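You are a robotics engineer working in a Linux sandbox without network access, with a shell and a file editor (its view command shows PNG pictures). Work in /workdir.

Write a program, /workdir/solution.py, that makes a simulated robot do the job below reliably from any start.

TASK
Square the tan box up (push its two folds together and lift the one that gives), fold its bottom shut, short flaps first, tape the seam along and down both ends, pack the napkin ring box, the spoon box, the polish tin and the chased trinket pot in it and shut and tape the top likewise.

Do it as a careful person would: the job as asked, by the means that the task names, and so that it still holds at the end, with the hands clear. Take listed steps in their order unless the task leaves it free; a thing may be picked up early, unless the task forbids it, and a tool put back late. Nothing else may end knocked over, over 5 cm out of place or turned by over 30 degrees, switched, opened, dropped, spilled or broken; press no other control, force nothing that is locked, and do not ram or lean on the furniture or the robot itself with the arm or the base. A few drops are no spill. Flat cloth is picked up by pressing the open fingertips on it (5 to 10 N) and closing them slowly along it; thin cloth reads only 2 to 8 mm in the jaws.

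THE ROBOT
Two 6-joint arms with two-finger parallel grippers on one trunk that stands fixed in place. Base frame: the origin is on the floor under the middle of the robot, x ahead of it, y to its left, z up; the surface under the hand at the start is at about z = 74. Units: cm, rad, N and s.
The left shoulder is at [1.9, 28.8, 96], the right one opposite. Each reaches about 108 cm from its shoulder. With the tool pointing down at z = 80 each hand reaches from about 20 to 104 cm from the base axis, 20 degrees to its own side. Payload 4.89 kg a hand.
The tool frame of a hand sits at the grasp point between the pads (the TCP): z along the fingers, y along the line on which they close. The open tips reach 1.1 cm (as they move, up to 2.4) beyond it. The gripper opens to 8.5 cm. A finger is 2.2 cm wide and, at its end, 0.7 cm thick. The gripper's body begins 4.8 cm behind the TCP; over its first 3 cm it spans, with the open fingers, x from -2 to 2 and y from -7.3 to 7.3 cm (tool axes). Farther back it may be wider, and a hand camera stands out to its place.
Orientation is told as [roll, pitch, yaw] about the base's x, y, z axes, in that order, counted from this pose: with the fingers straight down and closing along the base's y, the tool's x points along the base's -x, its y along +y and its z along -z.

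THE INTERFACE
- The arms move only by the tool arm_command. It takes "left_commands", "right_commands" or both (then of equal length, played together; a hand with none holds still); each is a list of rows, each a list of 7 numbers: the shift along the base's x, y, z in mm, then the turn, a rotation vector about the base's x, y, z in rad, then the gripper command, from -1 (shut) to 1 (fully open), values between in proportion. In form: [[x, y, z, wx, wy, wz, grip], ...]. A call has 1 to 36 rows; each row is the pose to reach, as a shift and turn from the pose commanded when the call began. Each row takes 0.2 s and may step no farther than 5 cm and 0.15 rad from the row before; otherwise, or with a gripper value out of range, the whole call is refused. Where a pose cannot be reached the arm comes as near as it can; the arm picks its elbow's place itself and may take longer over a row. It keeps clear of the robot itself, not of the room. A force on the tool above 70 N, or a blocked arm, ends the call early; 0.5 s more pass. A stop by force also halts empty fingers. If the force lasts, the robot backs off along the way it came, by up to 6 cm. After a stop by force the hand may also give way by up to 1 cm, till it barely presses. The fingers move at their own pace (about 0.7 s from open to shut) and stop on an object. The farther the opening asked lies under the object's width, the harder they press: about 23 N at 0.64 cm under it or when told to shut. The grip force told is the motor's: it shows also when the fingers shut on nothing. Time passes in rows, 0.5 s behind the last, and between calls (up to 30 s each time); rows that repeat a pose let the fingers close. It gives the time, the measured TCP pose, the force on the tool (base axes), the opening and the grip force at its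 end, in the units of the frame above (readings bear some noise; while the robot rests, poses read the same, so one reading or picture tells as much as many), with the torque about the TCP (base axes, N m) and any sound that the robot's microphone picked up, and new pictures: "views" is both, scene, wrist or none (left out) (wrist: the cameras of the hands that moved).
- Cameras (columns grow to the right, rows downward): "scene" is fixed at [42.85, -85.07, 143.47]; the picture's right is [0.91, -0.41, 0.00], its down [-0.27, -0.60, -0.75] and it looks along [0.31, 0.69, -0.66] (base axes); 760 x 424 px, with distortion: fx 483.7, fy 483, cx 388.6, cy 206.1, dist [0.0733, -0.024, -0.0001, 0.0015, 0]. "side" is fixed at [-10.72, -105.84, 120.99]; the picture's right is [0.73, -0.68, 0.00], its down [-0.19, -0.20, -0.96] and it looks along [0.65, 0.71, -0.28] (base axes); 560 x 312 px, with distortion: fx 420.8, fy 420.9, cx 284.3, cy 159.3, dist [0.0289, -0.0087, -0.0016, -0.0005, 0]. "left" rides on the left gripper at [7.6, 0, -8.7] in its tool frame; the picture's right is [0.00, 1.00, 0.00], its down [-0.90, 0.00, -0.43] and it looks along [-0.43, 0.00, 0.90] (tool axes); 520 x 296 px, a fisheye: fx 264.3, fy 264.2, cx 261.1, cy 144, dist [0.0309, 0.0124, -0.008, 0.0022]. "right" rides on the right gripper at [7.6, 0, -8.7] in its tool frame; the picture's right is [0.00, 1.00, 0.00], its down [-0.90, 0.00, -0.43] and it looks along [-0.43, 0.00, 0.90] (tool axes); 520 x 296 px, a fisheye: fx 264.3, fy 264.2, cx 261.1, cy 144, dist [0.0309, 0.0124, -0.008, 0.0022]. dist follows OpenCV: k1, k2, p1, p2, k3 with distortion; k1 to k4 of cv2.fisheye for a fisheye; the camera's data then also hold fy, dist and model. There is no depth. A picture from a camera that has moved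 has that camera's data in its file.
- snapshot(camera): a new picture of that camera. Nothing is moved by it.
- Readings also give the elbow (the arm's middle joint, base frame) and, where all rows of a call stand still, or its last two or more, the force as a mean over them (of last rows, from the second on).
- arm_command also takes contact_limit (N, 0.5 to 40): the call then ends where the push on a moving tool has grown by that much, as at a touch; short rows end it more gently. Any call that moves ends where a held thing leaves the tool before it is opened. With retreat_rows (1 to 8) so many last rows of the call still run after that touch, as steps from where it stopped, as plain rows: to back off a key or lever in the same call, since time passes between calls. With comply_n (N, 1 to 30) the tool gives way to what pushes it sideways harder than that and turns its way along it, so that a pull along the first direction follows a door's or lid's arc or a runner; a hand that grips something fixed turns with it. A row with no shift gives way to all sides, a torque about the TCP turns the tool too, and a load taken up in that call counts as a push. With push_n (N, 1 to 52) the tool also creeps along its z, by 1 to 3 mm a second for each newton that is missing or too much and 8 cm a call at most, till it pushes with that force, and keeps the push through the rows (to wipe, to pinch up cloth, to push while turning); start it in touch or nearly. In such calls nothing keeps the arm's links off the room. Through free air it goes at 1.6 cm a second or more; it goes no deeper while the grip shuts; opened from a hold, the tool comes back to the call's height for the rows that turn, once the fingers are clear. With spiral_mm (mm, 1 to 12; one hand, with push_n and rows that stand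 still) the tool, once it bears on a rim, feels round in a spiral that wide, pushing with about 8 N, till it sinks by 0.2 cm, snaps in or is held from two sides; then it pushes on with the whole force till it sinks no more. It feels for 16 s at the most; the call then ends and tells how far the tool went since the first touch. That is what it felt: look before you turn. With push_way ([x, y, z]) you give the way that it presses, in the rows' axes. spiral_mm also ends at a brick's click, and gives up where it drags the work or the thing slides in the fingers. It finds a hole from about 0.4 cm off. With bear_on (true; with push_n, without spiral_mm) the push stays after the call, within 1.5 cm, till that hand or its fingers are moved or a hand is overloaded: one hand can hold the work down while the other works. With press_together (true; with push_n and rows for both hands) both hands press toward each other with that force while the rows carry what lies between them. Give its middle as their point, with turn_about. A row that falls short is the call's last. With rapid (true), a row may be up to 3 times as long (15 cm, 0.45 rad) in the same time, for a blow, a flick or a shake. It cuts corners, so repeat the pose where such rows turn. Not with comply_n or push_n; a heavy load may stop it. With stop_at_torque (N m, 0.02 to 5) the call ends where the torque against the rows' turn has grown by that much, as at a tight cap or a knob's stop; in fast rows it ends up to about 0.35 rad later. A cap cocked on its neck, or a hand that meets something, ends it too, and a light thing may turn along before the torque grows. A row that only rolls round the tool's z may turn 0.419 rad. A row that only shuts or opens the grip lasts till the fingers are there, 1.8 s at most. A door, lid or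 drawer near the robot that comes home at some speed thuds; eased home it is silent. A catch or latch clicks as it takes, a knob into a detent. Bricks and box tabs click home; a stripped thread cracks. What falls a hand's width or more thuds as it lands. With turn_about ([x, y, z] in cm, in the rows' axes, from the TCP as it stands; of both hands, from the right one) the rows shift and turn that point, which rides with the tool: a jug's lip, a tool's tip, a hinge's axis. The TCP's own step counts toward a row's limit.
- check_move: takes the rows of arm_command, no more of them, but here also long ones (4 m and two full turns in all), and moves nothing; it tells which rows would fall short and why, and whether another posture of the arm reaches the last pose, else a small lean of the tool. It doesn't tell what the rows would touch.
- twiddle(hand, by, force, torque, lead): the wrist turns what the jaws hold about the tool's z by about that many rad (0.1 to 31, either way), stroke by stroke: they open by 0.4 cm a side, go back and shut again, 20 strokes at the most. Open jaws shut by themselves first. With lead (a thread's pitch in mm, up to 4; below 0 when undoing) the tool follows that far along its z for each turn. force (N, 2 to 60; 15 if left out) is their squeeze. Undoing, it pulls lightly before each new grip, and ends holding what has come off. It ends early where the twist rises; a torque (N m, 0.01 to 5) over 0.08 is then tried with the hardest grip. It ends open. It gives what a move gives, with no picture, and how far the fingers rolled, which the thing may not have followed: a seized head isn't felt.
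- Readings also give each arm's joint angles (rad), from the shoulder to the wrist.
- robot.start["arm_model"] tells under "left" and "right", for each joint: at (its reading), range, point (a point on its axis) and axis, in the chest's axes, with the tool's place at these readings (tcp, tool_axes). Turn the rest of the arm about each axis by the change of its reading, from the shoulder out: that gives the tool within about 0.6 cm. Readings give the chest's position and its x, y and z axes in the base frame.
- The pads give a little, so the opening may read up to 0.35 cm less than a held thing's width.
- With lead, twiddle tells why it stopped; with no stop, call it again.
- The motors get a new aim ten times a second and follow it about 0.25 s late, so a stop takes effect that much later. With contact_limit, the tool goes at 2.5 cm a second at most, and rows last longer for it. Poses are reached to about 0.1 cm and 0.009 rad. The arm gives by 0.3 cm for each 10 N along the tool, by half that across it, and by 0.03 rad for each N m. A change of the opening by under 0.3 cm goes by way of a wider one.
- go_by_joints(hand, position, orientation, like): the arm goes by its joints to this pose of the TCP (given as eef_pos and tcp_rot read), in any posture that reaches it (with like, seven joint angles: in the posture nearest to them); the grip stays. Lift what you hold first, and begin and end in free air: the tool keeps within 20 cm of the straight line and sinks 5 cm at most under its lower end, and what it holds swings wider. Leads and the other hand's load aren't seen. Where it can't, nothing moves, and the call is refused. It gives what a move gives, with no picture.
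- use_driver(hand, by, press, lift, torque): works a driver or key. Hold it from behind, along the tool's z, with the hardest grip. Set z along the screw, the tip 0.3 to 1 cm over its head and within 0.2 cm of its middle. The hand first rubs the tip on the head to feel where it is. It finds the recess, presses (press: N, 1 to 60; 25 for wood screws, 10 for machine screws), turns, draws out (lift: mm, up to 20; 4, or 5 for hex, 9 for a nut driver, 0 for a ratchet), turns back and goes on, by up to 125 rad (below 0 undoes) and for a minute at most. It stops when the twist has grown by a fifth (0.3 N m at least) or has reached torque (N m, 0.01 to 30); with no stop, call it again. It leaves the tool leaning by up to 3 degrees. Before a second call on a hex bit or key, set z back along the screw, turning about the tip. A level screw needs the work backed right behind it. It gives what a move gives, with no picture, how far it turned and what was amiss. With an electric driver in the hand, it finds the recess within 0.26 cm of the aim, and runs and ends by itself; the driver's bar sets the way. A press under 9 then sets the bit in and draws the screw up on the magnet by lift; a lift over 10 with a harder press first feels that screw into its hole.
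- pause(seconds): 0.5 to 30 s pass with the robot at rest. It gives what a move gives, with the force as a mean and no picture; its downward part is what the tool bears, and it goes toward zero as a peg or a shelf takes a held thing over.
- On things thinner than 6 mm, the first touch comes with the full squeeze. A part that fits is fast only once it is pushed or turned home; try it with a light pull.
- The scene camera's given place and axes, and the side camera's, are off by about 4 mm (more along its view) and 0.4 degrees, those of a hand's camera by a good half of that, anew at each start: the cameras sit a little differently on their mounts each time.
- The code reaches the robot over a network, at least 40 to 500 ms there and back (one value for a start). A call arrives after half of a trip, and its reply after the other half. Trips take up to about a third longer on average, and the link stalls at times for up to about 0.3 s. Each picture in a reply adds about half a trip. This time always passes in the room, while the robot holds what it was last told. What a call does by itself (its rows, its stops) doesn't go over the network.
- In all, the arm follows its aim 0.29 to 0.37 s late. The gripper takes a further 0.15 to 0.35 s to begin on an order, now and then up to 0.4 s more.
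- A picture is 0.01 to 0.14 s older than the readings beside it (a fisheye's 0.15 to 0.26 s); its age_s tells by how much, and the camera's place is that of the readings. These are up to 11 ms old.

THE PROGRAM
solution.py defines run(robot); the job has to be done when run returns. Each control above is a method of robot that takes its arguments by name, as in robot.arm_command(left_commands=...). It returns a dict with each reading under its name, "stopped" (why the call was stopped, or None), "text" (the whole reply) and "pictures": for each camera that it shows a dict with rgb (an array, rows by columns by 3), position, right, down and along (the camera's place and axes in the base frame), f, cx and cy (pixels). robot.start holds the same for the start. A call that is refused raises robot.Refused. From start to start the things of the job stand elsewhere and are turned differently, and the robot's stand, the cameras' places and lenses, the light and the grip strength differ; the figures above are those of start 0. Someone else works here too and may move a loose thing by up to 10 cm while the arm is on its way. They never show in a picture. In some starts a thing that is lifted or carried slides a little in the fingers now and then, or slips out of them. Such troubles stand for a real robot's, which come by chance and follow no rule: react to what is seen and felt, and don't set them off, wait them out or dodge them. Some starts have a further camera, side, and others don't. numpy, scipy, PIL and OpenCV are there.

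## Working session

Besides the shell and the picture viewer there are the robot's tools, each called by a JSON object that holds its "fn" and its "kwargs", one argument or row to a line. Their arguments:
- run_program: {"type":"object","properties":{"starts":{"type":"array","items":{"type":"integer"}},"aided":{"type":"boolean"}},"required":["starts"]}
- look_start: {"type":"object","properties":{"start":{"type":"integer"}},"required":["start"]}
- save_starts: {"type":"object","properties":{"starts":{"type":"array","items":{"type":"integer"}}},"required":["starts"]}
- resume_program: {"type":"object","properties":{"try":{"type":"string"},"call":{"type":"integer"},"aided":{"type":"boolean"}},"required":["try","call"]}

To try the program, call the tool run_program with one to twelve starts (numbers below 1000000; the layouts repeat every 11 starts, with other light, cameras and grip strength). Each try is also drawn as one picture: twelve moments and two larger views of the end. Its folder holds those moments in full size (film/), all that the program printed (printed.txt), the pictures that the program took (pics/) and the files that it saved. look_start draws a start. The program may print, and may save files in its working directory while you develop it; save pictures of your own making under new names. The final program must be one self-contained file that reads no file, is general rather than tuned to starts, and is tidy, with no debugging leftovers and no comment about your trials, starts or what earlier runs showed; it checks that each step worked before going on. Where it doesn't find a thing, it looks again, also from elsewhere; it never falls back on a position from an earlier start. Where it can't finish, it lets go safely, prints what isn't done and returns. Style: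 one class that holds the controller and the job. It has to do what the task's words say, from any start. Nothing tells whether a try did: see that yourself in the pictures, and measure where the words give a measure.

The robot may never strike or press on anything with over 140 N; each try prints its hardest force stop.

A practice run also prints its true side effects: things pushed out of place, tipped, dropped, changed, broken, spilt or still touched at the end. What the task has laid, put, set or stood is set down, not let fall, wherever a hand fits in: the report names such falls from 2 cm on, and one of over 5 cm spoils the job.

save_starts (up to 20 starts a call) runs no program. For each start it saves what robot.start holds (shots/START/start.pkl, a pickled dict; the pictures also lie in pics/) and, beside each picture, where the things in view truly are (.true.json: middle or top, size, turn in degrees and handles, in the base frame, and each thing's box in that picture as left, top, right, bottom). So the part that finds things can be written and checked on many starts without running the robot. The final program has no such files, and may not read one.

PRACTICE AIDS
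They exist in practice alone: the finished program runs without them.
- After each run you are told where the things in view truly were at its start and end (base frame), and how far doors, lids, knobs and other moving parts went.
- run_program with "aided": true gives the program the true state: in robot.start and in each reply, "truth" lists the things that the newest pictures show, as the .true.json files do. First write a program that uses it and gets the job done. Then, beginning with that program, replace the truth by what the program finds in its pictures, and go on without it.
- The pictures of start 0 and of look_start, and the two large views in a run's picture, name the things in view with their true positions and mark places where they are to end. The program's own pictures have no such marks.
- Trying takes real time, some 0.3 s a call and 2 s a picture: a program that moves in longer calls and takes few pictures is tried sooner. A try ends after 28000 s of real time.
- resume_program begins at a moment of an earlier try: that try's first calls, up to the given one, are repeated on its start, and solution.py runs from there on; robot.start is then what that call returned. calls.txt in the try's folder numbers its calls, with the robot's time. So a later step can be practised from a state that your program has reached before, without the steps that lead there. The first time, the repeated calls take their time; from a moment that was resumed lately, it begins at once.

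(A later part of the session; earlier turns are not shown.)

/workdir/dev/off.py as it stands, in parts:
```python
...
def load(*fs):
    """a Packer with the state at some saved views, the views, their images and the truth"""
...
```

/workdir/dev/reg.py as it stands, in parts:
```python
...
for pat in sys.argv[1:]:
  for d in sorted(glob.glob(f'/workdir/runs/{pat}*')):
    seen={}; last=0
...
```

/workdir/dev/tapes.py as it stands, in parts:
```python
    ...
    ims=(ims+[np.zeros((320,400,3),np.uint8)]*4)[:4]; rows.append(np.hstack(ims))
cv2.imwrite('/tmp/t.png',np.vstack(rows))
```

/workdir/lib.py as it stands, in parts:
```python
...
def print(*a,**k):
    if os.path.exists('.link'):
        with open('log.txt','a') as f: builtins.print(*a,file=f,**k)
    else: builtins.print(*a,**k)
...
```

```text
truly, at the start (base frame, cm): tan box middle [82.6, -3.9, 74.2], turned -107.0 degrees; napkin ring box middle [77.7, 18.2, 76.2], turned -89.0 degrees; tan box inside top [77.9, -2.5, 81.8], turned -107.0 degrees; spoon box middle [65.4, 17.3, 75.3], turned 19.0 degrees; polish tin middle [65.0, 3.7, 75.5], turned -10.0 degrees; chased trinket pot middle [71.6, 30.6, 75.9], turned 97.0 degrees; tan box right bottom flap middle [68.6, -19.0, 74.4], turned to -0.0 degrees (shut 90.0, open 0.0); tan box back bottom flap middle [69.3, -15.5, 75.1], turned to 0.0 degrees (shut 90.0, open 0.0); tan box right wall middle [77.2, -21.7, 74.4], turned to 2.0 degrees (shut 90.0, open 0.0); tan box back wall middle [78.3, -18.3, 75.1], turned to 178.0 degrees (shut 90.0, open 0.0); tan box right top flap middle [85.8, -24.3, 74.4], turned to -0.0 degrees (shut 90.0, open 0.0); tan box front bottom flap middle [73.7, -1.2, 74.2], turned to 0.0 degrees (shut 90.0, open 0.0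); tan box back top flap middle [87.2, -21.0, 75.1], turned to 0.0 degrees (shut 90.0, open 0.0)
truly, at the end (base frame, cm): tan box middle [78.0, -4.9, 79.7], turned -39.0 degrees; napkin ring box middle [69.9, -13.5, 76.9], turned 142.0 degrees; tan box inside top [73.2, -10.9, 74.8], turned -39.0 degrees; spoon box middle [77.0, -10.2, 76.0], turned -41.0 degrees; polish tin middle [68.0, -4.4, 76.2], turned 132.0 degrees; chased trinket pot middle [77.3, -18.1, 76.6], turned 59.0 degrees; tan box left top flap middle [67.6, -6.3, 84.8], turned to 91.6 degrees (shut 90.0, open 0.0); tan box right top flap middle [79.0, -15.7, 84.9], turned to 90.7 degrees (shut 90.0, open 0.0); tan box left wall middle [64.6, -4.0, 79.7], turned to 89.1 degrees (shut 90.0, open 0.0); tan box front top flap middle [75.6, -7.9, 85.3], turned to 90.4 degrees (shut 90.0, open 0.0); tan box back top flap middle [70.9, -14.1, 85.3], turned to 90.2 degrees (shut 90.0, open 0.0); tan box right wall middle [82.0, -18.0, 79.7], turned to 89.1 degrees (shut 90.0, open 0.0); tan box back wall middle [68.5, -17.0, 79.7], turned to 90.9 degrees (shut 90.0, open 0.0); tan box left bottom flap middle [67.6, -6.3, 74.5], turned to 89.7 degrees (shut 90.0, open 0.0); blue tape gun middle [81.8, -51.8, 76.9], turned 15.0 degrees; tan box right bottom flap middle [79.0, -15.7, 74.5], turned to 89.7 degrees (shut 90.0, open 0.0)
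truly, parts that move: tan box right bottom flap turns from 90 (shut) to 0 (open) degrees: -0 at the start, -0 to 152.4 on the way, 89.7 at the end; tan box back bottom flap turns from 90 (shut) to 0 (open) degrees: 0 at the start, 0 to 90.6 on the way, 90 at the end; tan box right wall turns from 90 (shut) to 0 (open) degrees: 2 at the start, 2 to 135.1 on the way, 89.1 at the end; tan box back wall turns from 90 (shut) to 0 (open) degrees: 178 at the start, 45 to 178 on the way, 90.9 at the end; tan box right top flap turns from 90 (shut) to 0 (open) degrees: -0 at the start, -0 to 146.1 on the way, 90.7 at the end; tan box front bottom flap turns from 90 (shut) to 0 (open) degrees: 0 at the start, -0.1 to 90.7 on the way, 90 at the end; tan box back top flap turns from 90 (shut) to 0 (open) degrees: 0 at the start, -1.3 to 90.4 on the way, 90.2 at the end; tan box left bottom flap turns from 90 (shut) to 0 (open) degrees: 0 at the start, 0 to 161.7 on the way, 89.7 at the end
Trying again, because the tape gun slipped out of the fingers.
The box is packed, and taped at the bottom and the top.

start 82: the program ran to its end; ended at 1103 s after 378 calls; force stops 0; side effects: none; picture: runs/058_start82/film.png
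truly, at the start (base frame, cm): tan box middle [73.5, -18.4, 74.2], turned -36.0 degrees; napkin ring box middle [94.5, 5.4, 76.2], turned 108.0 degrees; tan box inside top [70.6, -22.4, 81.8], turned -36.0 degrees; spoon box middle [79.8, 11.0, 75.3], turned -86.0 degrees; polish tin middle [61.4, -1.9, 75.5], turned 3.0 degrees; chased trinket pot middle [71.0, 13.1, 75.9], turned 80.0 degrees; tan box front bottom flap middle [68.0, -26.0, 74.2], turned to 0.0 degrees (shut 90.0, open 0.0); tan box left bottom flap middle [65.4, -23.6, 74.8], turned to 0.0 degrees (shut 90.0, open 0.0); tan box back bottom flap middle [80.1, -34.8, 75.1], turned to 0.0 degrees (shut 90.0, open 0.0); tan box right bottom flap middle [83.2, -36.5, 74.4], turned to -0.0 degrees (shut 90.0, open 0.0); tan box left wall middle [70.7, -16.3, 74.8], turned to 2.0 degrees (shut 90.0, open 0.0); tan box back wall middle [85.7, -27.2, 75.1], turned to 178.0 degrees (shut 90.0, open 0.0); blue tape gun middle [86.5, -51.8, 76.9], turned 19.0 degrees; tan box left top flap middle [76.0, -9.0, 74.8], turned to 0.0 degrees (shut 90.0, open 0.0); tan box front top flap middle [79.1, -10.8, 74.2], turned to 0.0 degrees (shut 90.0, open 0.0); tan box back top flap middle [91.2, -19.6, 75.1], turned to 0.0 degrees (shut 90.0, open 0.0)
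truly, at the end (base frame, cm): tan box middle [77.9, -4.8, 79.7], turned -38.0 degrees; napkin ring box middle [70.1, -13.4, 76.9], turned 142.0 degrees; tan box inside top [73.2, -10.8, 74.8], turned -38.0 degrees; spoon box middle [76.9, -10.5, 76.0], turned -38.0 degrees; polish tin middle [68.5, -4.4, 76.2], turned 148.0 degrees; chased trinket pot middle [77.4, -18.1, 76.6], turned 59.0 degrees; tan box left top flap middle [67.4, -6.4, 84.9], turned to 90.3 degrees (shut 90.0, open 0.0); tan box right top flap middle [79.0, -15.4, 84.9], turned to 90.1 degrees (shut 90.0, open 0.0); tan box left wall middle [64.4, -4.0, 79.7], turned to 89.5 degrees (shut 90.0, open 0.0); tan box front top flap middle [75.6, -7.8, 85.3], turned to 90.3 degrees (shut 90.0, open 0.0); tan box back top flap middle [70.9, -14.0, 85.3], turned to 90.1 degrees (shut 90.0, open 0.0); tan box right wall middle [82.1, -17.7, 79.7], turned to 89.5 degrees (shut 90.0, open 0.0); tan box back wall middle [68.6, -17.0, 79.7], turned to 90.5 degrees (shut 90.0, open 0.0); tan box left bottom flap middle [67.4, -6.4, 74.5], turned to 89.7 degrees (shut 90.0, open 0.0); blue tape gun middle [85.9, -51.8, 76.9], turned 18.0 degrees; tan box right bottom flap middle [79.0, -15.4, 74.5], turned to 89.7 degrees (shut 90.0, open 0.0)
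truly, parts that move: tan box front bottom flap turns from 90 (shut) to 0 (open) degrees: 0 at the start, -0.1 to 90.6 on the way, 90 at the end; tan box left bottom flap turns from 90 (shut) to 0 (open) degrees: 0 at the start, 0 to 157.6 on the way, 89.7 at the end; tan box back bottom flap turns from 90 (shut) to 0 (open) degrees: 0 at the start, 0 to 90.6 on the way, 90 at the end; tan box right bottom flap turns from 90 (shut) to 0 (open) degrees: -0 at the start, -0 to 158 on the way, 89.7 at the end; tan box left wall turns from 90 (shut) to 0 (open) degrees: 2 at the start, 2 to 135 on the way, 89.5 at the end; tan box back wall turns from 90 (shut) to 0 (open) degrees: 178 at the start, 45 to 178 on the way, 90.5 at the end; tan box left top flap turns from 90 (shut) to 0 (open) degrees: 0 at the start, 0 to 150 on the way, 90.3 at the end; tan box front top flap turns from 90 (shut) to 0 (open) degrees: 0 at the start, 0 to 90.3 on the way, 90.3 at the end
The box is packed, and taped at the bottom and the top.

start 83: the program ran to its end; ended at 965 s after 403 calls; force stops 0; side effects: none; picture: runs/058_start83/film.png
truly, at the start (base frame, cm): tan box middle [79.0, -7.2, 74.2], turned -78.0 degrees; napkin ring box middle [100.4, 13.7, 76.2], turned 139.0 degrees; tan box inside top [74.2, -8.2, 81.8], turned -78.0 degrees; spoon box middle [81.7, 13.2, 75.3], turned -80.0 degrees; polish tin middle [71.9, 16.9, 75.5], turned 34.0 degrees; chased trinket pot middle [63.8, 26.3, 75.9], turned 91.0 degrees; tan box back bottom flap middle [72.9, -23.8, 75.1], turned to 0.0 degrees (shut 90.0, open 0.0); tan box right bottom flap middle [74.0, -27.2, 74.4], turned to -0.0 degrees (shut 90.0, open 0.0); tan box front bottom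 flap middle [69.8, -9.1, 74.2], turned to 0.0 degrees (shut 90.0, open 0.0); tan box left bottom flap middle [69.5, -5.6, 74.8], turned to 0.0 degrees (shut 90.0, open 0.0); tan box back wall middle [82.1, -21.9, 75.1], turned to 178.0 degrees (shut 90.0, open 0.0)
truly, at the end (base frame, cm): tan box middle [77.8, -0.7, 79.7], turned -38.0 degrees; napkin ring box middle [70.7, -9.3, 76.9], turned 142.0 degrees; tan box inside top [73.1, -6.8, 74.8], turned -38.0 degrees; spoon box middle [77.0, -5.8, 76.0], turned -39.0 degrees; polish tin middle [68.7, -0.3, 76.2], turned 176.0 degrees; chased trinket pot middle [77.2, -13.5, 76.6], turned 50.0 degrees; tan box left top flap middle [67.4, -2.3, 84.8], turned to 91.8 degrees (shut 90.0, open 0.0); tan box right top flap middle [79.0, -11.4, 84.8], turned to 91.0 degrees (shut 90.0, open 0.0); tan box left wall middle [64.3, 0.0, 79.7], turned to 89.2 degrees (shut 90.0, open 0.0); tan box front top flap middle [75.5, -3.7, 85.3], turned to 90.4 degrees (shut 90.0, open 0.0); tan box back top flap middle [70.9, -10.0, 85.3], turned to 90.3 degrees (shut 90.0, open 0.0); tan box right wall middle [82.0, -13.7, 79.7], turned to 89.2 degrees (shut 90.0, open 0.0); blue tape gun middle [82.3, -41.4, 76.9], turned 15.0 degrees; tan box back wall middle [68.6, -13.0, 79.7], turned to 90.8 degrees (shut 90.0, open 0.0); tan box left bottom flap middle [67.4, -2.3, 74.5], turned to 89.7 degrees (shut 90.0, open 0.0); tan box right bottom flap middle [79.0, -11.4, 74.5], turned to 89.7 degrees (shut 90.0, open 0.0)
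truly, parts that move: tan box back bottom flap turns from 90 (shut) to 0 (open) degrees: 0 at the start, 0 to 90.5 on the way, 90 at the end; tan box right bottom flap turns from 90 (shut) to 0 (open) degrees: -0 at the start, -0 to 153.9 on the way, 89.7 at the end; tan box front bottom flap turns from 90 (shut) to 0 (open) degrees: 0 at the start, -0.1 to 90.6 on the way, 90 at the end; tan box left bottom flap turns from 90 (shut) to 0 (open) degrees: 0 at the start, 0 to 158.7 on the way, 89.7 at the end; tan box back wall turns from 90 (shut) to 0 (open) degrees: 178 at the start, 45 to 178 on the way, 90.8 at the end; tan box left wall turns from 90 (shut) to 0 (open) degrees: 2 at the start, 2 to 135 on the way, 89.2 at the end; tan box left top flap turns from 90 (shut) to 0 (open) degrees: 0 at the start, 0 to 153 on the way, 91.8 at the end; tan box front top flap turns from 90 (shut) to 0 (open) degrees: 0 at the start, -1.6 to 90.4 on the way, 90.4 at the end
Trying again, because the tape gun slipped out of the fingers.
Trying again, because the tape gun slipped out of the fingers.
The box is packed, and taped at the bottom and the top.

start 84: the program ran to its end; ended at 911 s after 348 calls; force stops 0; side effects: none; picture: runs/058_start84/film.png
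truly, at the start (base frame, cm): tan box middle [76.5, -2.5, 74.2], turned -90.0 degrees; napkin ring box middle [79.1, 32.4, 76.2], turned 133.0 degrees; tan box inside top [71.5, -2.5, 81.8], turned -90.0 degrees; spoon box middle [65.6, 31.2, 75.3], turned 130.0 degrees; polish tin middle [75.6, 16.8, 75.5], turned 123.0 degrees; chased trinket pot middle [95.1, 10.9, 75.9], turned -151.0 degrees; tan box back bottom flap middle [67.1, -17.5, 75.1], turned to 0.0 degrees (shut 90.0, open 0.0); tan box right bottom flap middle [67.5, -21.0, 74.4], turned to -0.0 degrees (shut 90.0, open 0.0); tan box front bottom flap middle [67.1, -2.5, 74.2], turned to 0.0 degrees (shut 90.0, open 0.0); tan box back wall middle [76.5, -17.5, 75.1], turned to 178.0 degrees (shut 90.0, open 0.0); tan box left bottom flap middle [67.5, 1.0, 74.8], turned to 0.0 degrees (shut 90.0, open 0.0); tan box right wall middle [76.5, -21.0, 74.4], turned to 2.0 degrees (shut 90.0, open 0.0); tan box left wall middle [76.5, 1.0, 74.8], turned to 2.0 degrees (shut 90.0, open 0.0); tan box back top flap middle [85.9, -17.5, 75.1], turned to 0.0 degrees (shut 90.0, open 0.0); tan box right top flap middle [85.5, -21.0, 74.4], turned to -0.0 degrees (shut 90.0, open 0.0); blue tape gun middle [78.9, -43.6, 76.9], turned 10.0 degrees
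truly, at the end (base frame, cm): tan box middle [77.8, -4.0, 79.7], turned -38.0 degrees; napkin ring box middle [70.3, -13.3, 76.9], turned -39.0 degrees; tan box inside top [73.0, -10.1, 74.8], turned -38.0 degrees; spoon box middle [76.8, -9.5, 76.0], turned 138.0 degrees; polish tin middle [68.7, -4.3, 76.2], turned -83.0 degrees; chased trinket pot middle [77.5, -17.5, 76.6], turned -174.0 degrees; tan box left top flap middle [67.3, -5.5, 84.9], turned to 90.3 degrees (shut 90.0, open 0.0); tan box right top flap middle [78.8, -14.7, 84.9], turned to 90.3 degrees (shut 90.0, open 0.0); tan box left wall middle [64.3, -3.2, 79.7], turned to 89.5 degrees (shut 90.0, open 0.0); tan box front top flap middle [75.4, -7.0, 85.3], turned to 90.3 degrees (shut 90.0, open 0.0); tan box back top flap middle [70.7, -13.2, 85.3], turned to 90.2 degrees (shut 90.0, open 0.0); tan box right wall middle [81.8, -17.0, 79.7], turned to 89.5 degrees (shut 90.0, open 0.0); blue tape gun middle [78.6, -43.9, 76.9], turned 8.0 degrees; tan box back wall middle [68.3, -16.2, 79.7], turned to 90.5 degrees (shut 90.0, open 0.0); tan box left bottom flap middle [67.3, -5.5, 74.5], turned to 89.7 degrees (shut 90.0, open 0.0); tan box right bottom flap middle [78.8, -14.7, 74.5], turned to 89.7 degrees (shut 90.0, open 0.0)
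truly, parts that move: tan box back bottom flap turns from 90 (shut) to 0 (open) degrees: 0 at the start, 0 to 90.6 on the way, 90 at the end; tan box right bottom flap turns from 90 (shut) to 0 (open) degrees: -0 at the start, -0 to 158.2 on the way, 89.7 at the end; tan box front bottom flap turns from 90 (shut) to 0 (open) degrees: 0 at the start, -0.1 to 90.7 on the way, 90 at the end; tan box back wall turns from 90 (shut) to 0 (open) degrees: 178 at the start, 45 to 178 on the way, 90.5 at the end; tan box left bottom flap turns from 90 (shut) to 0 (open) degrees: 0 at the start, 0 to 154.3 on the way, 89.7 at the end; tan box right wall turns from 90 (shut) to 0 (open) degrees: 2 at the start, 2 to 135 on the way, 89.5 at the end; tan box left wall turns from 90 (shut) to 0 (open) degrees: 2 at the start, 2 to 135 on the way, 89.5 at the end; tan box back top flap turns from 90 (shut) to 0 (open) degrees: 0 at the start, 0 to 90.3 on the way, 90.2 at the end
The box is packed, and taped at the bottom and the top.

start 85: the program ran to its end; ended at 1009 s after 390 calls; force stops 0; side effects: none; picture: runs/058_start85/film.png
truly, at the start (base frame, cm): tan box middle [75.8, -21.1, 74.2], turned -94.0 degrees; napkin ring box middle [102.1, -3.0, 76.2], turned -158.0 degrees; tan box inside top [70.9, -20.7, 81.8], turned -94.0 degrees; spoon box middle [88.2, 7.2, 75.3], turned 161.0 degrees; polish tin middle [71.3, 4.8, 75.5], turned -92.0 degrees; chased trinket pot middle [85.9, -3.5, 75.9], turned 14.0 degrees; tan box back bottom flap middle [65.3, -35.3, 75.1], turned to 0.0 degrees (shut 90.0, open 0.0); tan box right bottom flap middle [65.5, -38.8, 74.4], turned to -0.0 degrees (shut 90.0, open 0.0); tan box back wall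 middle [74.7, -36.0, 75.1], turned to 178.0 degrees (shut 90.0, open 0.0); tan box right wall middle [74.4, -39.5, 74.4], turned to 2.0 degrees (shut 90.0, open 0.0); tan box front bottom flap middle [66.4, -20.4, 74.2], turned to 0.0 degrees (shut 90.0, open 0.0); tan box left bottom flap middle [67.1, -16.9, 74.8], turned to 0.0 degrees (shut 90.0, open 0.0); tan box left wall middle [76.1, -17.6, 74.8], turned to 2.0 degrees (shut 90.0, open 0.0); tan box back top flap middle [84.0, -36.7, 75.1], turned to 0.0 degrees (shut 90.0, open 0.0); tan box right top flap middle [83.4, -40.2, 74.4], turned to -0.0 degrees (shut 90.0, open 0.0); tan box front top flap middle [85.2, -21.8, 74.2], turned to 0.0 degrees (shut 90.0, open 0.0)
truly, at the end (base frame, cm): tan box middle [78.9, -4.5, 79.7], turned -39.0 degrees; napkin ring box middle [70.9, -13.1, 78.4], turned 147.0 degrees; tan box inside top [74.1, -10.4, 74.8], turned -39.0 degrees; spoon box middle [77.3, -9.7, 76.0], turned 141.0 degrees; polish tin middle [69.4, -4.2, 76.2], turned 62.0 degrees; chased trinket pot middle [77.6, -17.6, 76.6], turned -44.0 degrees; tan box left top flap middle [68.5, -5.9, 84.9], turned to 90.1 degrees (shut 90.0, open 0.0); tan box right top flap middle [79.9, -15.2, 84.9], turned to 90.1 degrees (shut 90.0, open 0.0); tan box left wall middle [65.5, -3.5, 79.7], turned to 88.9 degrees (shut 90.0, open 0.0); tan box front top flap middle [76.5, -7.4, 85.3], turned to 90.3 degrees (shut 90.0, open 0.0); tan box back top flap middle [71.9, -13.6, 85.3], turned to 90.2 degrees (shut 90.0, open 0.0); tan box right wall middle [82.9, -17.5, 79.7], turned to 88.9 degrees (shut 90.0, open 0.0); tan box back wall middle [69.5, -16.6, 79.7], turned to 91.1 degrees (shut 90.0, open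 0.0); tan box left bottom flap middle [68.5, -5.9, 74.5], turned to 89.7 degrees (shut 90.0, open 0.0); leaflet middle [107.4, -34.2, 87.3], turned -88.0 degrees; tan box right bottom flap middle [79.9, -15.2, 74.5], turned to 89.7 degrees (shut 90.0, open 0.0)
truly, parts that move: tan box back bottom flap turns from 90 (shut) to 0 (open) degrees: 0 at the start, 0 to 90.9 on the way, 90 at the end; tan box right bottom flap turns from 90 (shut) to 0 (open) degrees: -0 at the start, -0 to 168.3 on the way, 89.7 at the end; tan box back wall turns from 90 (shut) to 0 (open) degrees: 178 at the start, 45 to 178 on the way, 91.1 at the end; tan box right wall turns from 90 (shut) to 0 (open) degrees: 2 at the start, 2 to 135 on the way, 88.9 at the end; tan box front bottom flap turns from 90 (shut) to 0 (open) degrees: 0 at the start, -0.2 to 90.7 on the way, 90 at the end; tan box left bottom flap turns from 90 (shut) to 0 (open) degrees: 0 at the start, 0 to 148.8 on the way, 89.7 at the end; tan box left wall turns from 90 (shut) to 0 (open) degrees: 2 at the start, 2 to 135 on the way, 88.9 at the end; tan box back top flap turns from 90 (shut) to 0 (open) degrees: 0 at the start, 0 to 90.3 on the way, 90.2 at the end
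The box is packed, and taped at the bottom and the top.

start 86: the program ran to its end; ended at 982 s after 394 calls; force stops 0; side effects: none; picture: runs/058_start86/film.png
truly, at the start (base frame, cm): tan box middle [81.5, -12.5, 74.2], turned -90.0 degrees; napkin ring box middle [92.8, 5.6, 76.2], turned -109.0 degrees; tan box inside top [76.5, -12.5, 81.8], turned -90.0 degrees; spoon box middle [73.9, 26.4, 75.3], turned 142.0 degrees; polish tin middle [85.1, 23.8, 75.5], turned 87.0 degrees; chased trinket pot middle [72.3, 2.1, 75.9], turned 171.0 degrees; tan box back bottom flap middle [72.1, -27.5, 75.1], turned to 0.0 degrees (shut 90.0, open 0.0); tan box right bottom flap middle [72.5, -31.0, 74.4], turned to -0.0 degrees (shut 90.0, open 0.0); tan box front bottom flap middle [72.1, -12.5, 74.2], turned to 0.0 degrees (shut 90.0, open 0.0); tan box left bottom flap middle [72.5, -9.0, 74.8], turned to 0.0 degrees (shut 90.0, open 0.0); tan box back wall middle [81.5, -27.5, 75.1], turned to 178.0 degrees (shut 90.0, open 0.0); tan box right wall middle [81.5, -31.0, 74.4], turned to 2.0 degrees (shut 90.0, open 0.0); tan box left wall middle [81.5, -9.0, 74.8], turned to 2.0 degrees (shut 90.0, open 0.0); tan box back top flap middle [90.9, -27.5, 75.1], turned to 0.0 degrees (shut 90.0, open 0.0); tan box right top flap middle [90.5, -31.0, 74.4], turned to -0.0 degrees (shut 90.0, open 0.0); tan box front top flap middle [90.9, -12.5, 74.2], turned to 0.0 degrees (shut 90.0, open 0.0)
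truly, at the end (base frame, cm): tan box middle [78.8, -4.9, 79.7], turned -37.0 degrees; napkin ring box middle [70.7, -13.5, 76.9], turned 142.0 degrees; tan box inside top [74.2, -11.1, 74.8], turned -37.0 degrees; spoon box middle [77.5, -9.9, 76.0], turned 138.0 degrees; polish tin middle [69.2, -4.7, 76.2], turned -130.0 degrees; chased trinket pot middle [77.5, -19.0, 76.6], turned 150.0 degrees; tan box left top flap middle [68.3, -6.7, 84.9], turned to 90.0 degrees (shut 90.0, open 0.0); tan box right top flap middle [80.0, -15.5, 84.9], turned to 90.0 degrees (shut 90.0, open 0.0); tan box left wall middle [65.2, -4.4, 79.7], turned to 89.9 degrees (shut 90.0, open 0.0); tan box front top flap middle [76.5, -8.0, 85.3], turned to 90.3 degrees (shut 90.0, open 0.0); tan box back top flap middle [71.8, -14.2, 85.3], turned to 90.2 degrees (shut 90.0, open 0.0); tan box right wall middle [83.1, -17.8, 79.7], turned to 89.9 degrees (shut 90.0, open 0.0); tan box back wall middle [69.5, -17.2, 79.7], turned to 90.1 degrees (shut 90.0, open 0.0); tan box left bottom flap middle [68.3, -6.7, 74.5], turned to 89.7 degrees (shut 90.0, open 0.0); blue tape gun middle [83.8, -54.0, 76.9], turned 10.0 degrees; tan box right bottom flap middle [80.0, -15.5, 74.5], turned to 89.7 degrees (shut 90.0, open 0.0)
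truly, parts that move: tan box back bottom flap turns from 90 (shut) to 0 (open) degrees: 0 at the start, 0 to 90.7 on the way, 90 at the end; tan box right bottom flap turns from 90 (shut) to 0 (open) degrees: -0 at the start, -0 to 166.1 on the way, 89.7 at the end; tan box front bottom flap turns from 90 (shut) to 0 (open) degrees: 0 at the start, -0.1 to 90.7 on the way, 90 at the end; tan box left bottom flap turns from 90 (shut) to 0 (open) degrees: 0 at the start, 0 to 150.5 on the way, 89.7 at the end; tan box back wall turns from 90 (shut) to 0 (open) degrees: 178 at the start, 45 to 178 on the way, 90.1 at the end; tan box right wall turns from 90 (shut) to 0 (open) degrees: 2 at the start, 2 to 135 on the way, 89.9 at the end; tan box left wall turns from 90 (shut) to 0 (open) degrees: 2 at the start, 2 to 135 on the way, 89.9 at the end; tan box back top flap turns from 90 (shut) to 0 (open) degrees: 0 at the start, 0 to 90.3 on the way, 90.2 at the end
Trying again, because the tape gun has slid in the fingers.
Trying again, because the tape gun slipped out of the fingers.
The box is packed, and taped at the bottom and the top.

start 87: the program ran to its end; ended at 815 s after 337 calls; force stops 0; side effects: none; picture: runs/058_start87/film.png
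truly, at the start (base frame, cm): tan box middle [79.2, -6.0, 74.2], turned -75.0 degrees; napkin ring box middle [96.1, 35.7, 76.2], turned 145.0 degrees; tan box inside top [74.4, -7.3, 81.8], turned -75.0 degrees; spoon box middle [78.9, 12.0, 75.3], turned 179.0 degrees; polish tin middle [77.0, 41.2, 75.5], turned -23.0 degrees; chased trinket pot middle [87.7, 20.8, 75.9], turned 177.0 degrees; tan box left bottom flap middle [69.6, -4.9, 74.8], turned to 0.0 degrees (shut 90.0, open 0.0); tan box front bottom flap middle [70.1, -8.4, 74.2], turned to 0.0 degrees (shut 90.0, open 0.0); tan box back bottom flap middle [74.1, -22.9, 75.1], turned to 0.0 degrees (shut 90.0, open 0.0); tan box right bottom flap middle [75.4, -26.2, 74.4], turned to -0.0 degrees (shut 90.0, open 0.0); tan box left wall middle [78.2, -2.6, 74.8], turned to 2.0 degrees (shut 90.0, open 0.0); tan box back wall middle [83.1, -20.4, 75.1], turned to 178.0 degrees (shut 90.0, open 0.0)
truly, at the end (base frame, cm): tan box middle [79.0, -5.1, 79.7], turned -38.0 degrees; napkin ring box middle [71.7, -14.0, 76.9], turned 142.0 degrees; tan box inside top [74.2, -11.1, 74.8], turned -38.0 degrees; spoon box middle [77.2, -9.6, 76.0], turned 139.0 degrees; polish tin middle [69.6, -4.4, 76.2], turned 104.0 degrees; chased trinket pot middle [78.3, -18.1, 76.6], turned 133.0 degrees; tan box left top flap middle [68.4, -6.5, 84.9], turned to 90.3 degrees (shut 90.0, open 0.0); tan box right top flap middle [80.0, -15.6, 84.9], turned to 90.4 degrees (shut 90.0, open 0.0); tan box left wall middle [65.4, -4.1, 79.7], turned to 90.5 degrees (shut 90.0, open 0.0); tan box back top flap middle [71.7, -14.1, 85.3], turned to 90.2 degrees (shut 90.0, open 0.0); tan box front top flap middle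 [76.6, -8.1, 85.3], turned to 90.3 degrees (shut 90.0, open 0.0); tan box right wall middle [82.9, -18.0, 79.7], turned to 90.5 degrees (shut 90.0, open 0.0); blue tape gun middle [82.4, -47.1, 76.9], turned 26.0 degrees; tan box back wall middle [69.3, -17.0, 79.7], turned to 89.5 degrees (shut 90.0, open 0.0); tan box left bottom flap middle [68.4, -6.5, 74.5], turned to 89.7 degrees (shut 90.0, open 0.0); tan box right bottom flap middle [80.0, -15.6, 74.5], turned to 89.7 degrees (shut 90.0, open 0.0)
truly, parts that move: tan box left bottom flap turns from 90 (shut) to 0 (open) degrees: 0 at the start, 0 to 150.5 on the way, 89.7 at the end; tan box front bottom flap turns from 90 (shut) to 0 (open) degrees: 0 at the start, -0.1 to 90.8 on the way, 90 at the end; tan box back bottom flap turns from 90 (shut) to 0 (open) degrees: 0 at the start, 0 to 90.6 on the way, 90 at the end; tan box right bottom flap turns from 90 (shut) to 0 (open) degrees: -0 at the start, -0 to 163.6 on the way, 89.7 at the end; tan box left wall turns from 90 (shut) to 0 (open) degrees: 2 at the start, 2 to 135 on the way, 90.5 at the end; tan box back wall turns from 90 (shut) to 0 (open) degrees: 178 at the start, 45 to 178 on the way, 89.5 at the end; tan box left top flap turns from 90 (shut) to 0 (open) degrees: 0 at the start, 0 to 149 on the way, 90.3 at the end; tan box front top flap turns from 90 (shut) to 0 (open) degrees: 0 at the start, -0.3 to 90.3 on the way, 90.3 at the end
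The box is packed, and taped at the bottom and the top.

start 88: the program ran to its end; ended at 938 s after 364 calls; force stops 0; side effects: none; picture: runs/058_start88/film.png
truly, at the start (base frame, cm): napkin ring box middle [66.2, -5.4, 76.2], turned 68.0 degrees; tan box inside top [81.6, -26.2, 81.8], turned -118.0 degrees; spoon box middle [86.0, -3.7, 75.3], turned -119.0 degrees; polish tin middle [73.1, 17.5, 75.5], turned 70.0 degrees; chased trinket pot middle [85.9, 13.8, 75.9], turned -24.0 degrees; tan box back bottom flap middle [70.7, -37.3, 75.1], turned to 0.0 degrees (shut 90.0, open 0.0); tan box right bottom flap middle [69.3, -40.6, 74.4], turned to -0.0 degrees (shut 90.0, open 0.0); tan box back wall middle [78.9, -41.8, 75.1], turned to 178.0 degrees (shut 90.0, open 0.0); tan box right wall middle [77.3, -44.9, 74.4], turned to 2.0 degrees (shut 90.0, open 0.0); tan box right top flap middle [85.2, -49.1, 74.4], turned to -0.0 degrees (shut 90.0, open 0.0); tan box back top flap middle [87.2, -46.2, 75.1], turned to 0.0 degrees (shut 90.0, open 0.0); tan box front bottom flap middle [77.7, -24.1, 74.2], turned to 0.0 degrees (shut 90.0, open 0.0); tan box left bottom flap middle [79.7, -21.2, 74.8], turned to 0.0 degrees (shut 90.0, open 0.0); tan box left wall middle [87.6, -25.4, 74.8], turned to 2.0 degrees (shut 90.0, open 0.0); tan box front top flap middle [94.3, -32.9, 74.2], turned to 0.0 degrees (shut 90.0, open 0.0); tan box left top flap middle [95.6, -29.7, 74.8], turned to 0.0 degrees (shut 90.0, open 0.0)
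truly, at the end (base frame, cm): tan box middle [77.7, -4.9, 79.7], turned -37.0 degrees; napkin ring box middle [70.6, -13.2, 76.9], turned 143.0 degrees; tan box inside top [73.1, -11.0, 74.8], turned -37.0 degrees; spoon box middle [76.8, -9.8, 76.0], turned 139.0 degrees; polish tin middle [68.9, -5.2, 76.2], turned -133.0 degrees; chased trinket pot middle [77.7, -18.1, 76.6], turned -64.0 degrees; tan box left top flap middle [67.2, -6.6, 84.9], turned to 90.1 degrees (shut 90.0, open 0.0); tan box right top flap middle [79.0, -15.4, 84.9], turned to 90.1 degrees (shut 90.0, open 0.0); tan box left wall middle [64.2, -4.3, 79.7], turned to 90.1 degrees (shut 90.0, open 0.0); tan box front top flap middle [75.4, -7.9, 85.3], turned to 90.3 degrees (shut 90.0, open 0.0); tan box back top flap middle [70.8, -14.1, 85.3], turned to 90.2 degrees (shut 90.0, open 0.0); tan box right wall middle [82.0, -17.7, 79.7], turned to 90.1 degrees (shut 90.0, open 0.0); tan box back wall middle [68.5, -17.1, 79.7], turned to 89.9 degrees (shut 90.0, open 0.0); tan box left bottom flap middle [67.2, -6.6, 74.5], turned to 89.7 degrees (shut 90.0, open 0.0); tan box right bottom flap middle [79.0, -15.4, 74.5], turned to 89.7 degrees (shut 90.0, open 0.0); tan box front bottom flap middle [75.4, -7.9, 74.2], turned to 90.0 degrees (shut 90.0, open 0.0)
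truly, parts that move: tan box back bottom flap turns from 90 (shut) to 0 (open) degrees: 0 at the start, 0 to 90.9 on the way, 90 at the end; tan box right bottom flap turns from 90 (shut) to 0 (open) degrees: -0 at the start, -0 to 166.4 on the way, 89.7 at the end; tan box back wall turns from 90 (shut) to 0 (open) degrees: 178 at the start, 45 to 178 on the way, 89.9 at the end; tan box right wall turns from 90 (shut) to 0 (open) degrees: 2 at the start, 2 to 135 on the way, 90.1 at the end; tan box right top flap turns from 90 (shut) to 0 (open) degrees: -0 at the start, -0 to 146.6 on the way, 90.1 at the end; tan box back top flap turns from 90 (shut) to 0 (open) degrees: 0 at the start, -0.3 to 90.3 on the way, 90.2 at the end; tan box front bottom flap turns from 90 (shut) to 0 (open) degrees: 0 at the start, -0.1 to 90.9 on the way, 90 at the end; tan box left bottom flap turns from 90 (shut) to 0 (open) degrees: 0 at the start, 0 to 151.3 on the way, 89.7 at the end
The box is packed, and taped at the bottom and the top.
```

```bash
cd /workdir; ls runs/058_start85 runs/058_start85/pics | head -30; ls runs/058_start85/pics/*.png | wc -l; head -5 runs/058_start85/calls.txt; cat runs/058_start85/pics/$(ls runs/058_start85/pics | grep json | tail -1)
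```

```text
runs/058_start85:
calls.txt
film
film.png
pics
printed.txt
solution.py

runs/058_start85/pics:
000_left.json
000_left.png
000_right.json
000_right.png
000_scene.json
000_scene.png
000_side.json
000_side.png
002_left.json
002_left.png
003_right.json
003_right.png
006_left.json
006_left.png
019_left.json
019_left.png
043_left.json
043_left.png
045_left.json
045_left.png
060_left.json
72
1 2.8 s arm_command
2 3.0 s snapshot
3 3.4 s snapshot
4 8.3 s arm_command
5 8.5 s snapshot
{"position": [83.13, -42.29, 116.07], "right": [-0.9591, -0.2831, 0.0038], "down": [-0.2033, 0.6979, 0.6866], "along": [-0.197, 0.6578, -0.7269], "f": 264.3, "cx": 261.1, "cy": 144.0, "fy": 264.2, "dist": [0.0309, 0.0124, -0.008, 0.0022], "model": "fisheye", "age_s": 0.195}
```

```bash
cd /workdir && cat > dev/fin.py <<'E'
"""fin.py RUNPREFIX: tape-check pictures of final-build runs -> /tmp/t.png"""
import sys,glob,json,cv2,numpy as np
rows=[]
for pat in sys.argv[1:]:
  for d in sorted(glob.glob(f'/workdir/runs/{pat}*')):
    ims=[]; fs=sorted(glob.glob(d+'/pics/*.png'))
    for a,b in zip(fs,fs[1:]):
        j=json.load(open(a[:-3]+'json'))
        if a.endswith('left.png') and b.endswith('right.png') and abs(j['position'][2]-116)<.6:
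            for f in (a,b):
                im=cv2.resize(cv2.imread(f)[20:260,110:410],(330,264),interpolation=cv2.INTER_CUBIC); cv2.putText(im,d[-7:]+' '+f.split('/')[-1][:-4],(3,14),0,.5,(255,255,255),1); ims.append(im)
    print(d[-11:],len(ims))
    ims=(ims+[np.zeros((264,330,3),np.uint8)]*4)[:4]; rows.append(np.hstack(ims))
cv2.imwrite('/tmp/t.png',np.vstack(rows))
E
python3 dev/fin.py 058
python3 - <<'E'
import glob,json,cv2,numpy as np
d='/workdir/runs/058_start85'; ims=[]
for f in sorted(glob.glob(d+'/pics/*left.png')):
    j=json.load(open(f[:-3]+'json'))
    if abs(j['position'][2]-112)<.6:
        im=cv2.resize(cv2.imread(f)[0:280,130:390],None,fx=1.6,fy=1.6,interpolation=cv2.INTER_CUBIC); cv2.putText(im,f[-12:],(3,14),0,.5,(255,255,255),1); ims.append(im)
cv2.imwrite('/tmp/in.png',np.hstack(ims))
E
```

```text
058_start78 4
058_start79 4
058_start80 4
058_start81 4
058_start82 4
058_start83 6
058_start84 4
058_start85 4
058_start86 4
058_start87 4
058_start88 4
```

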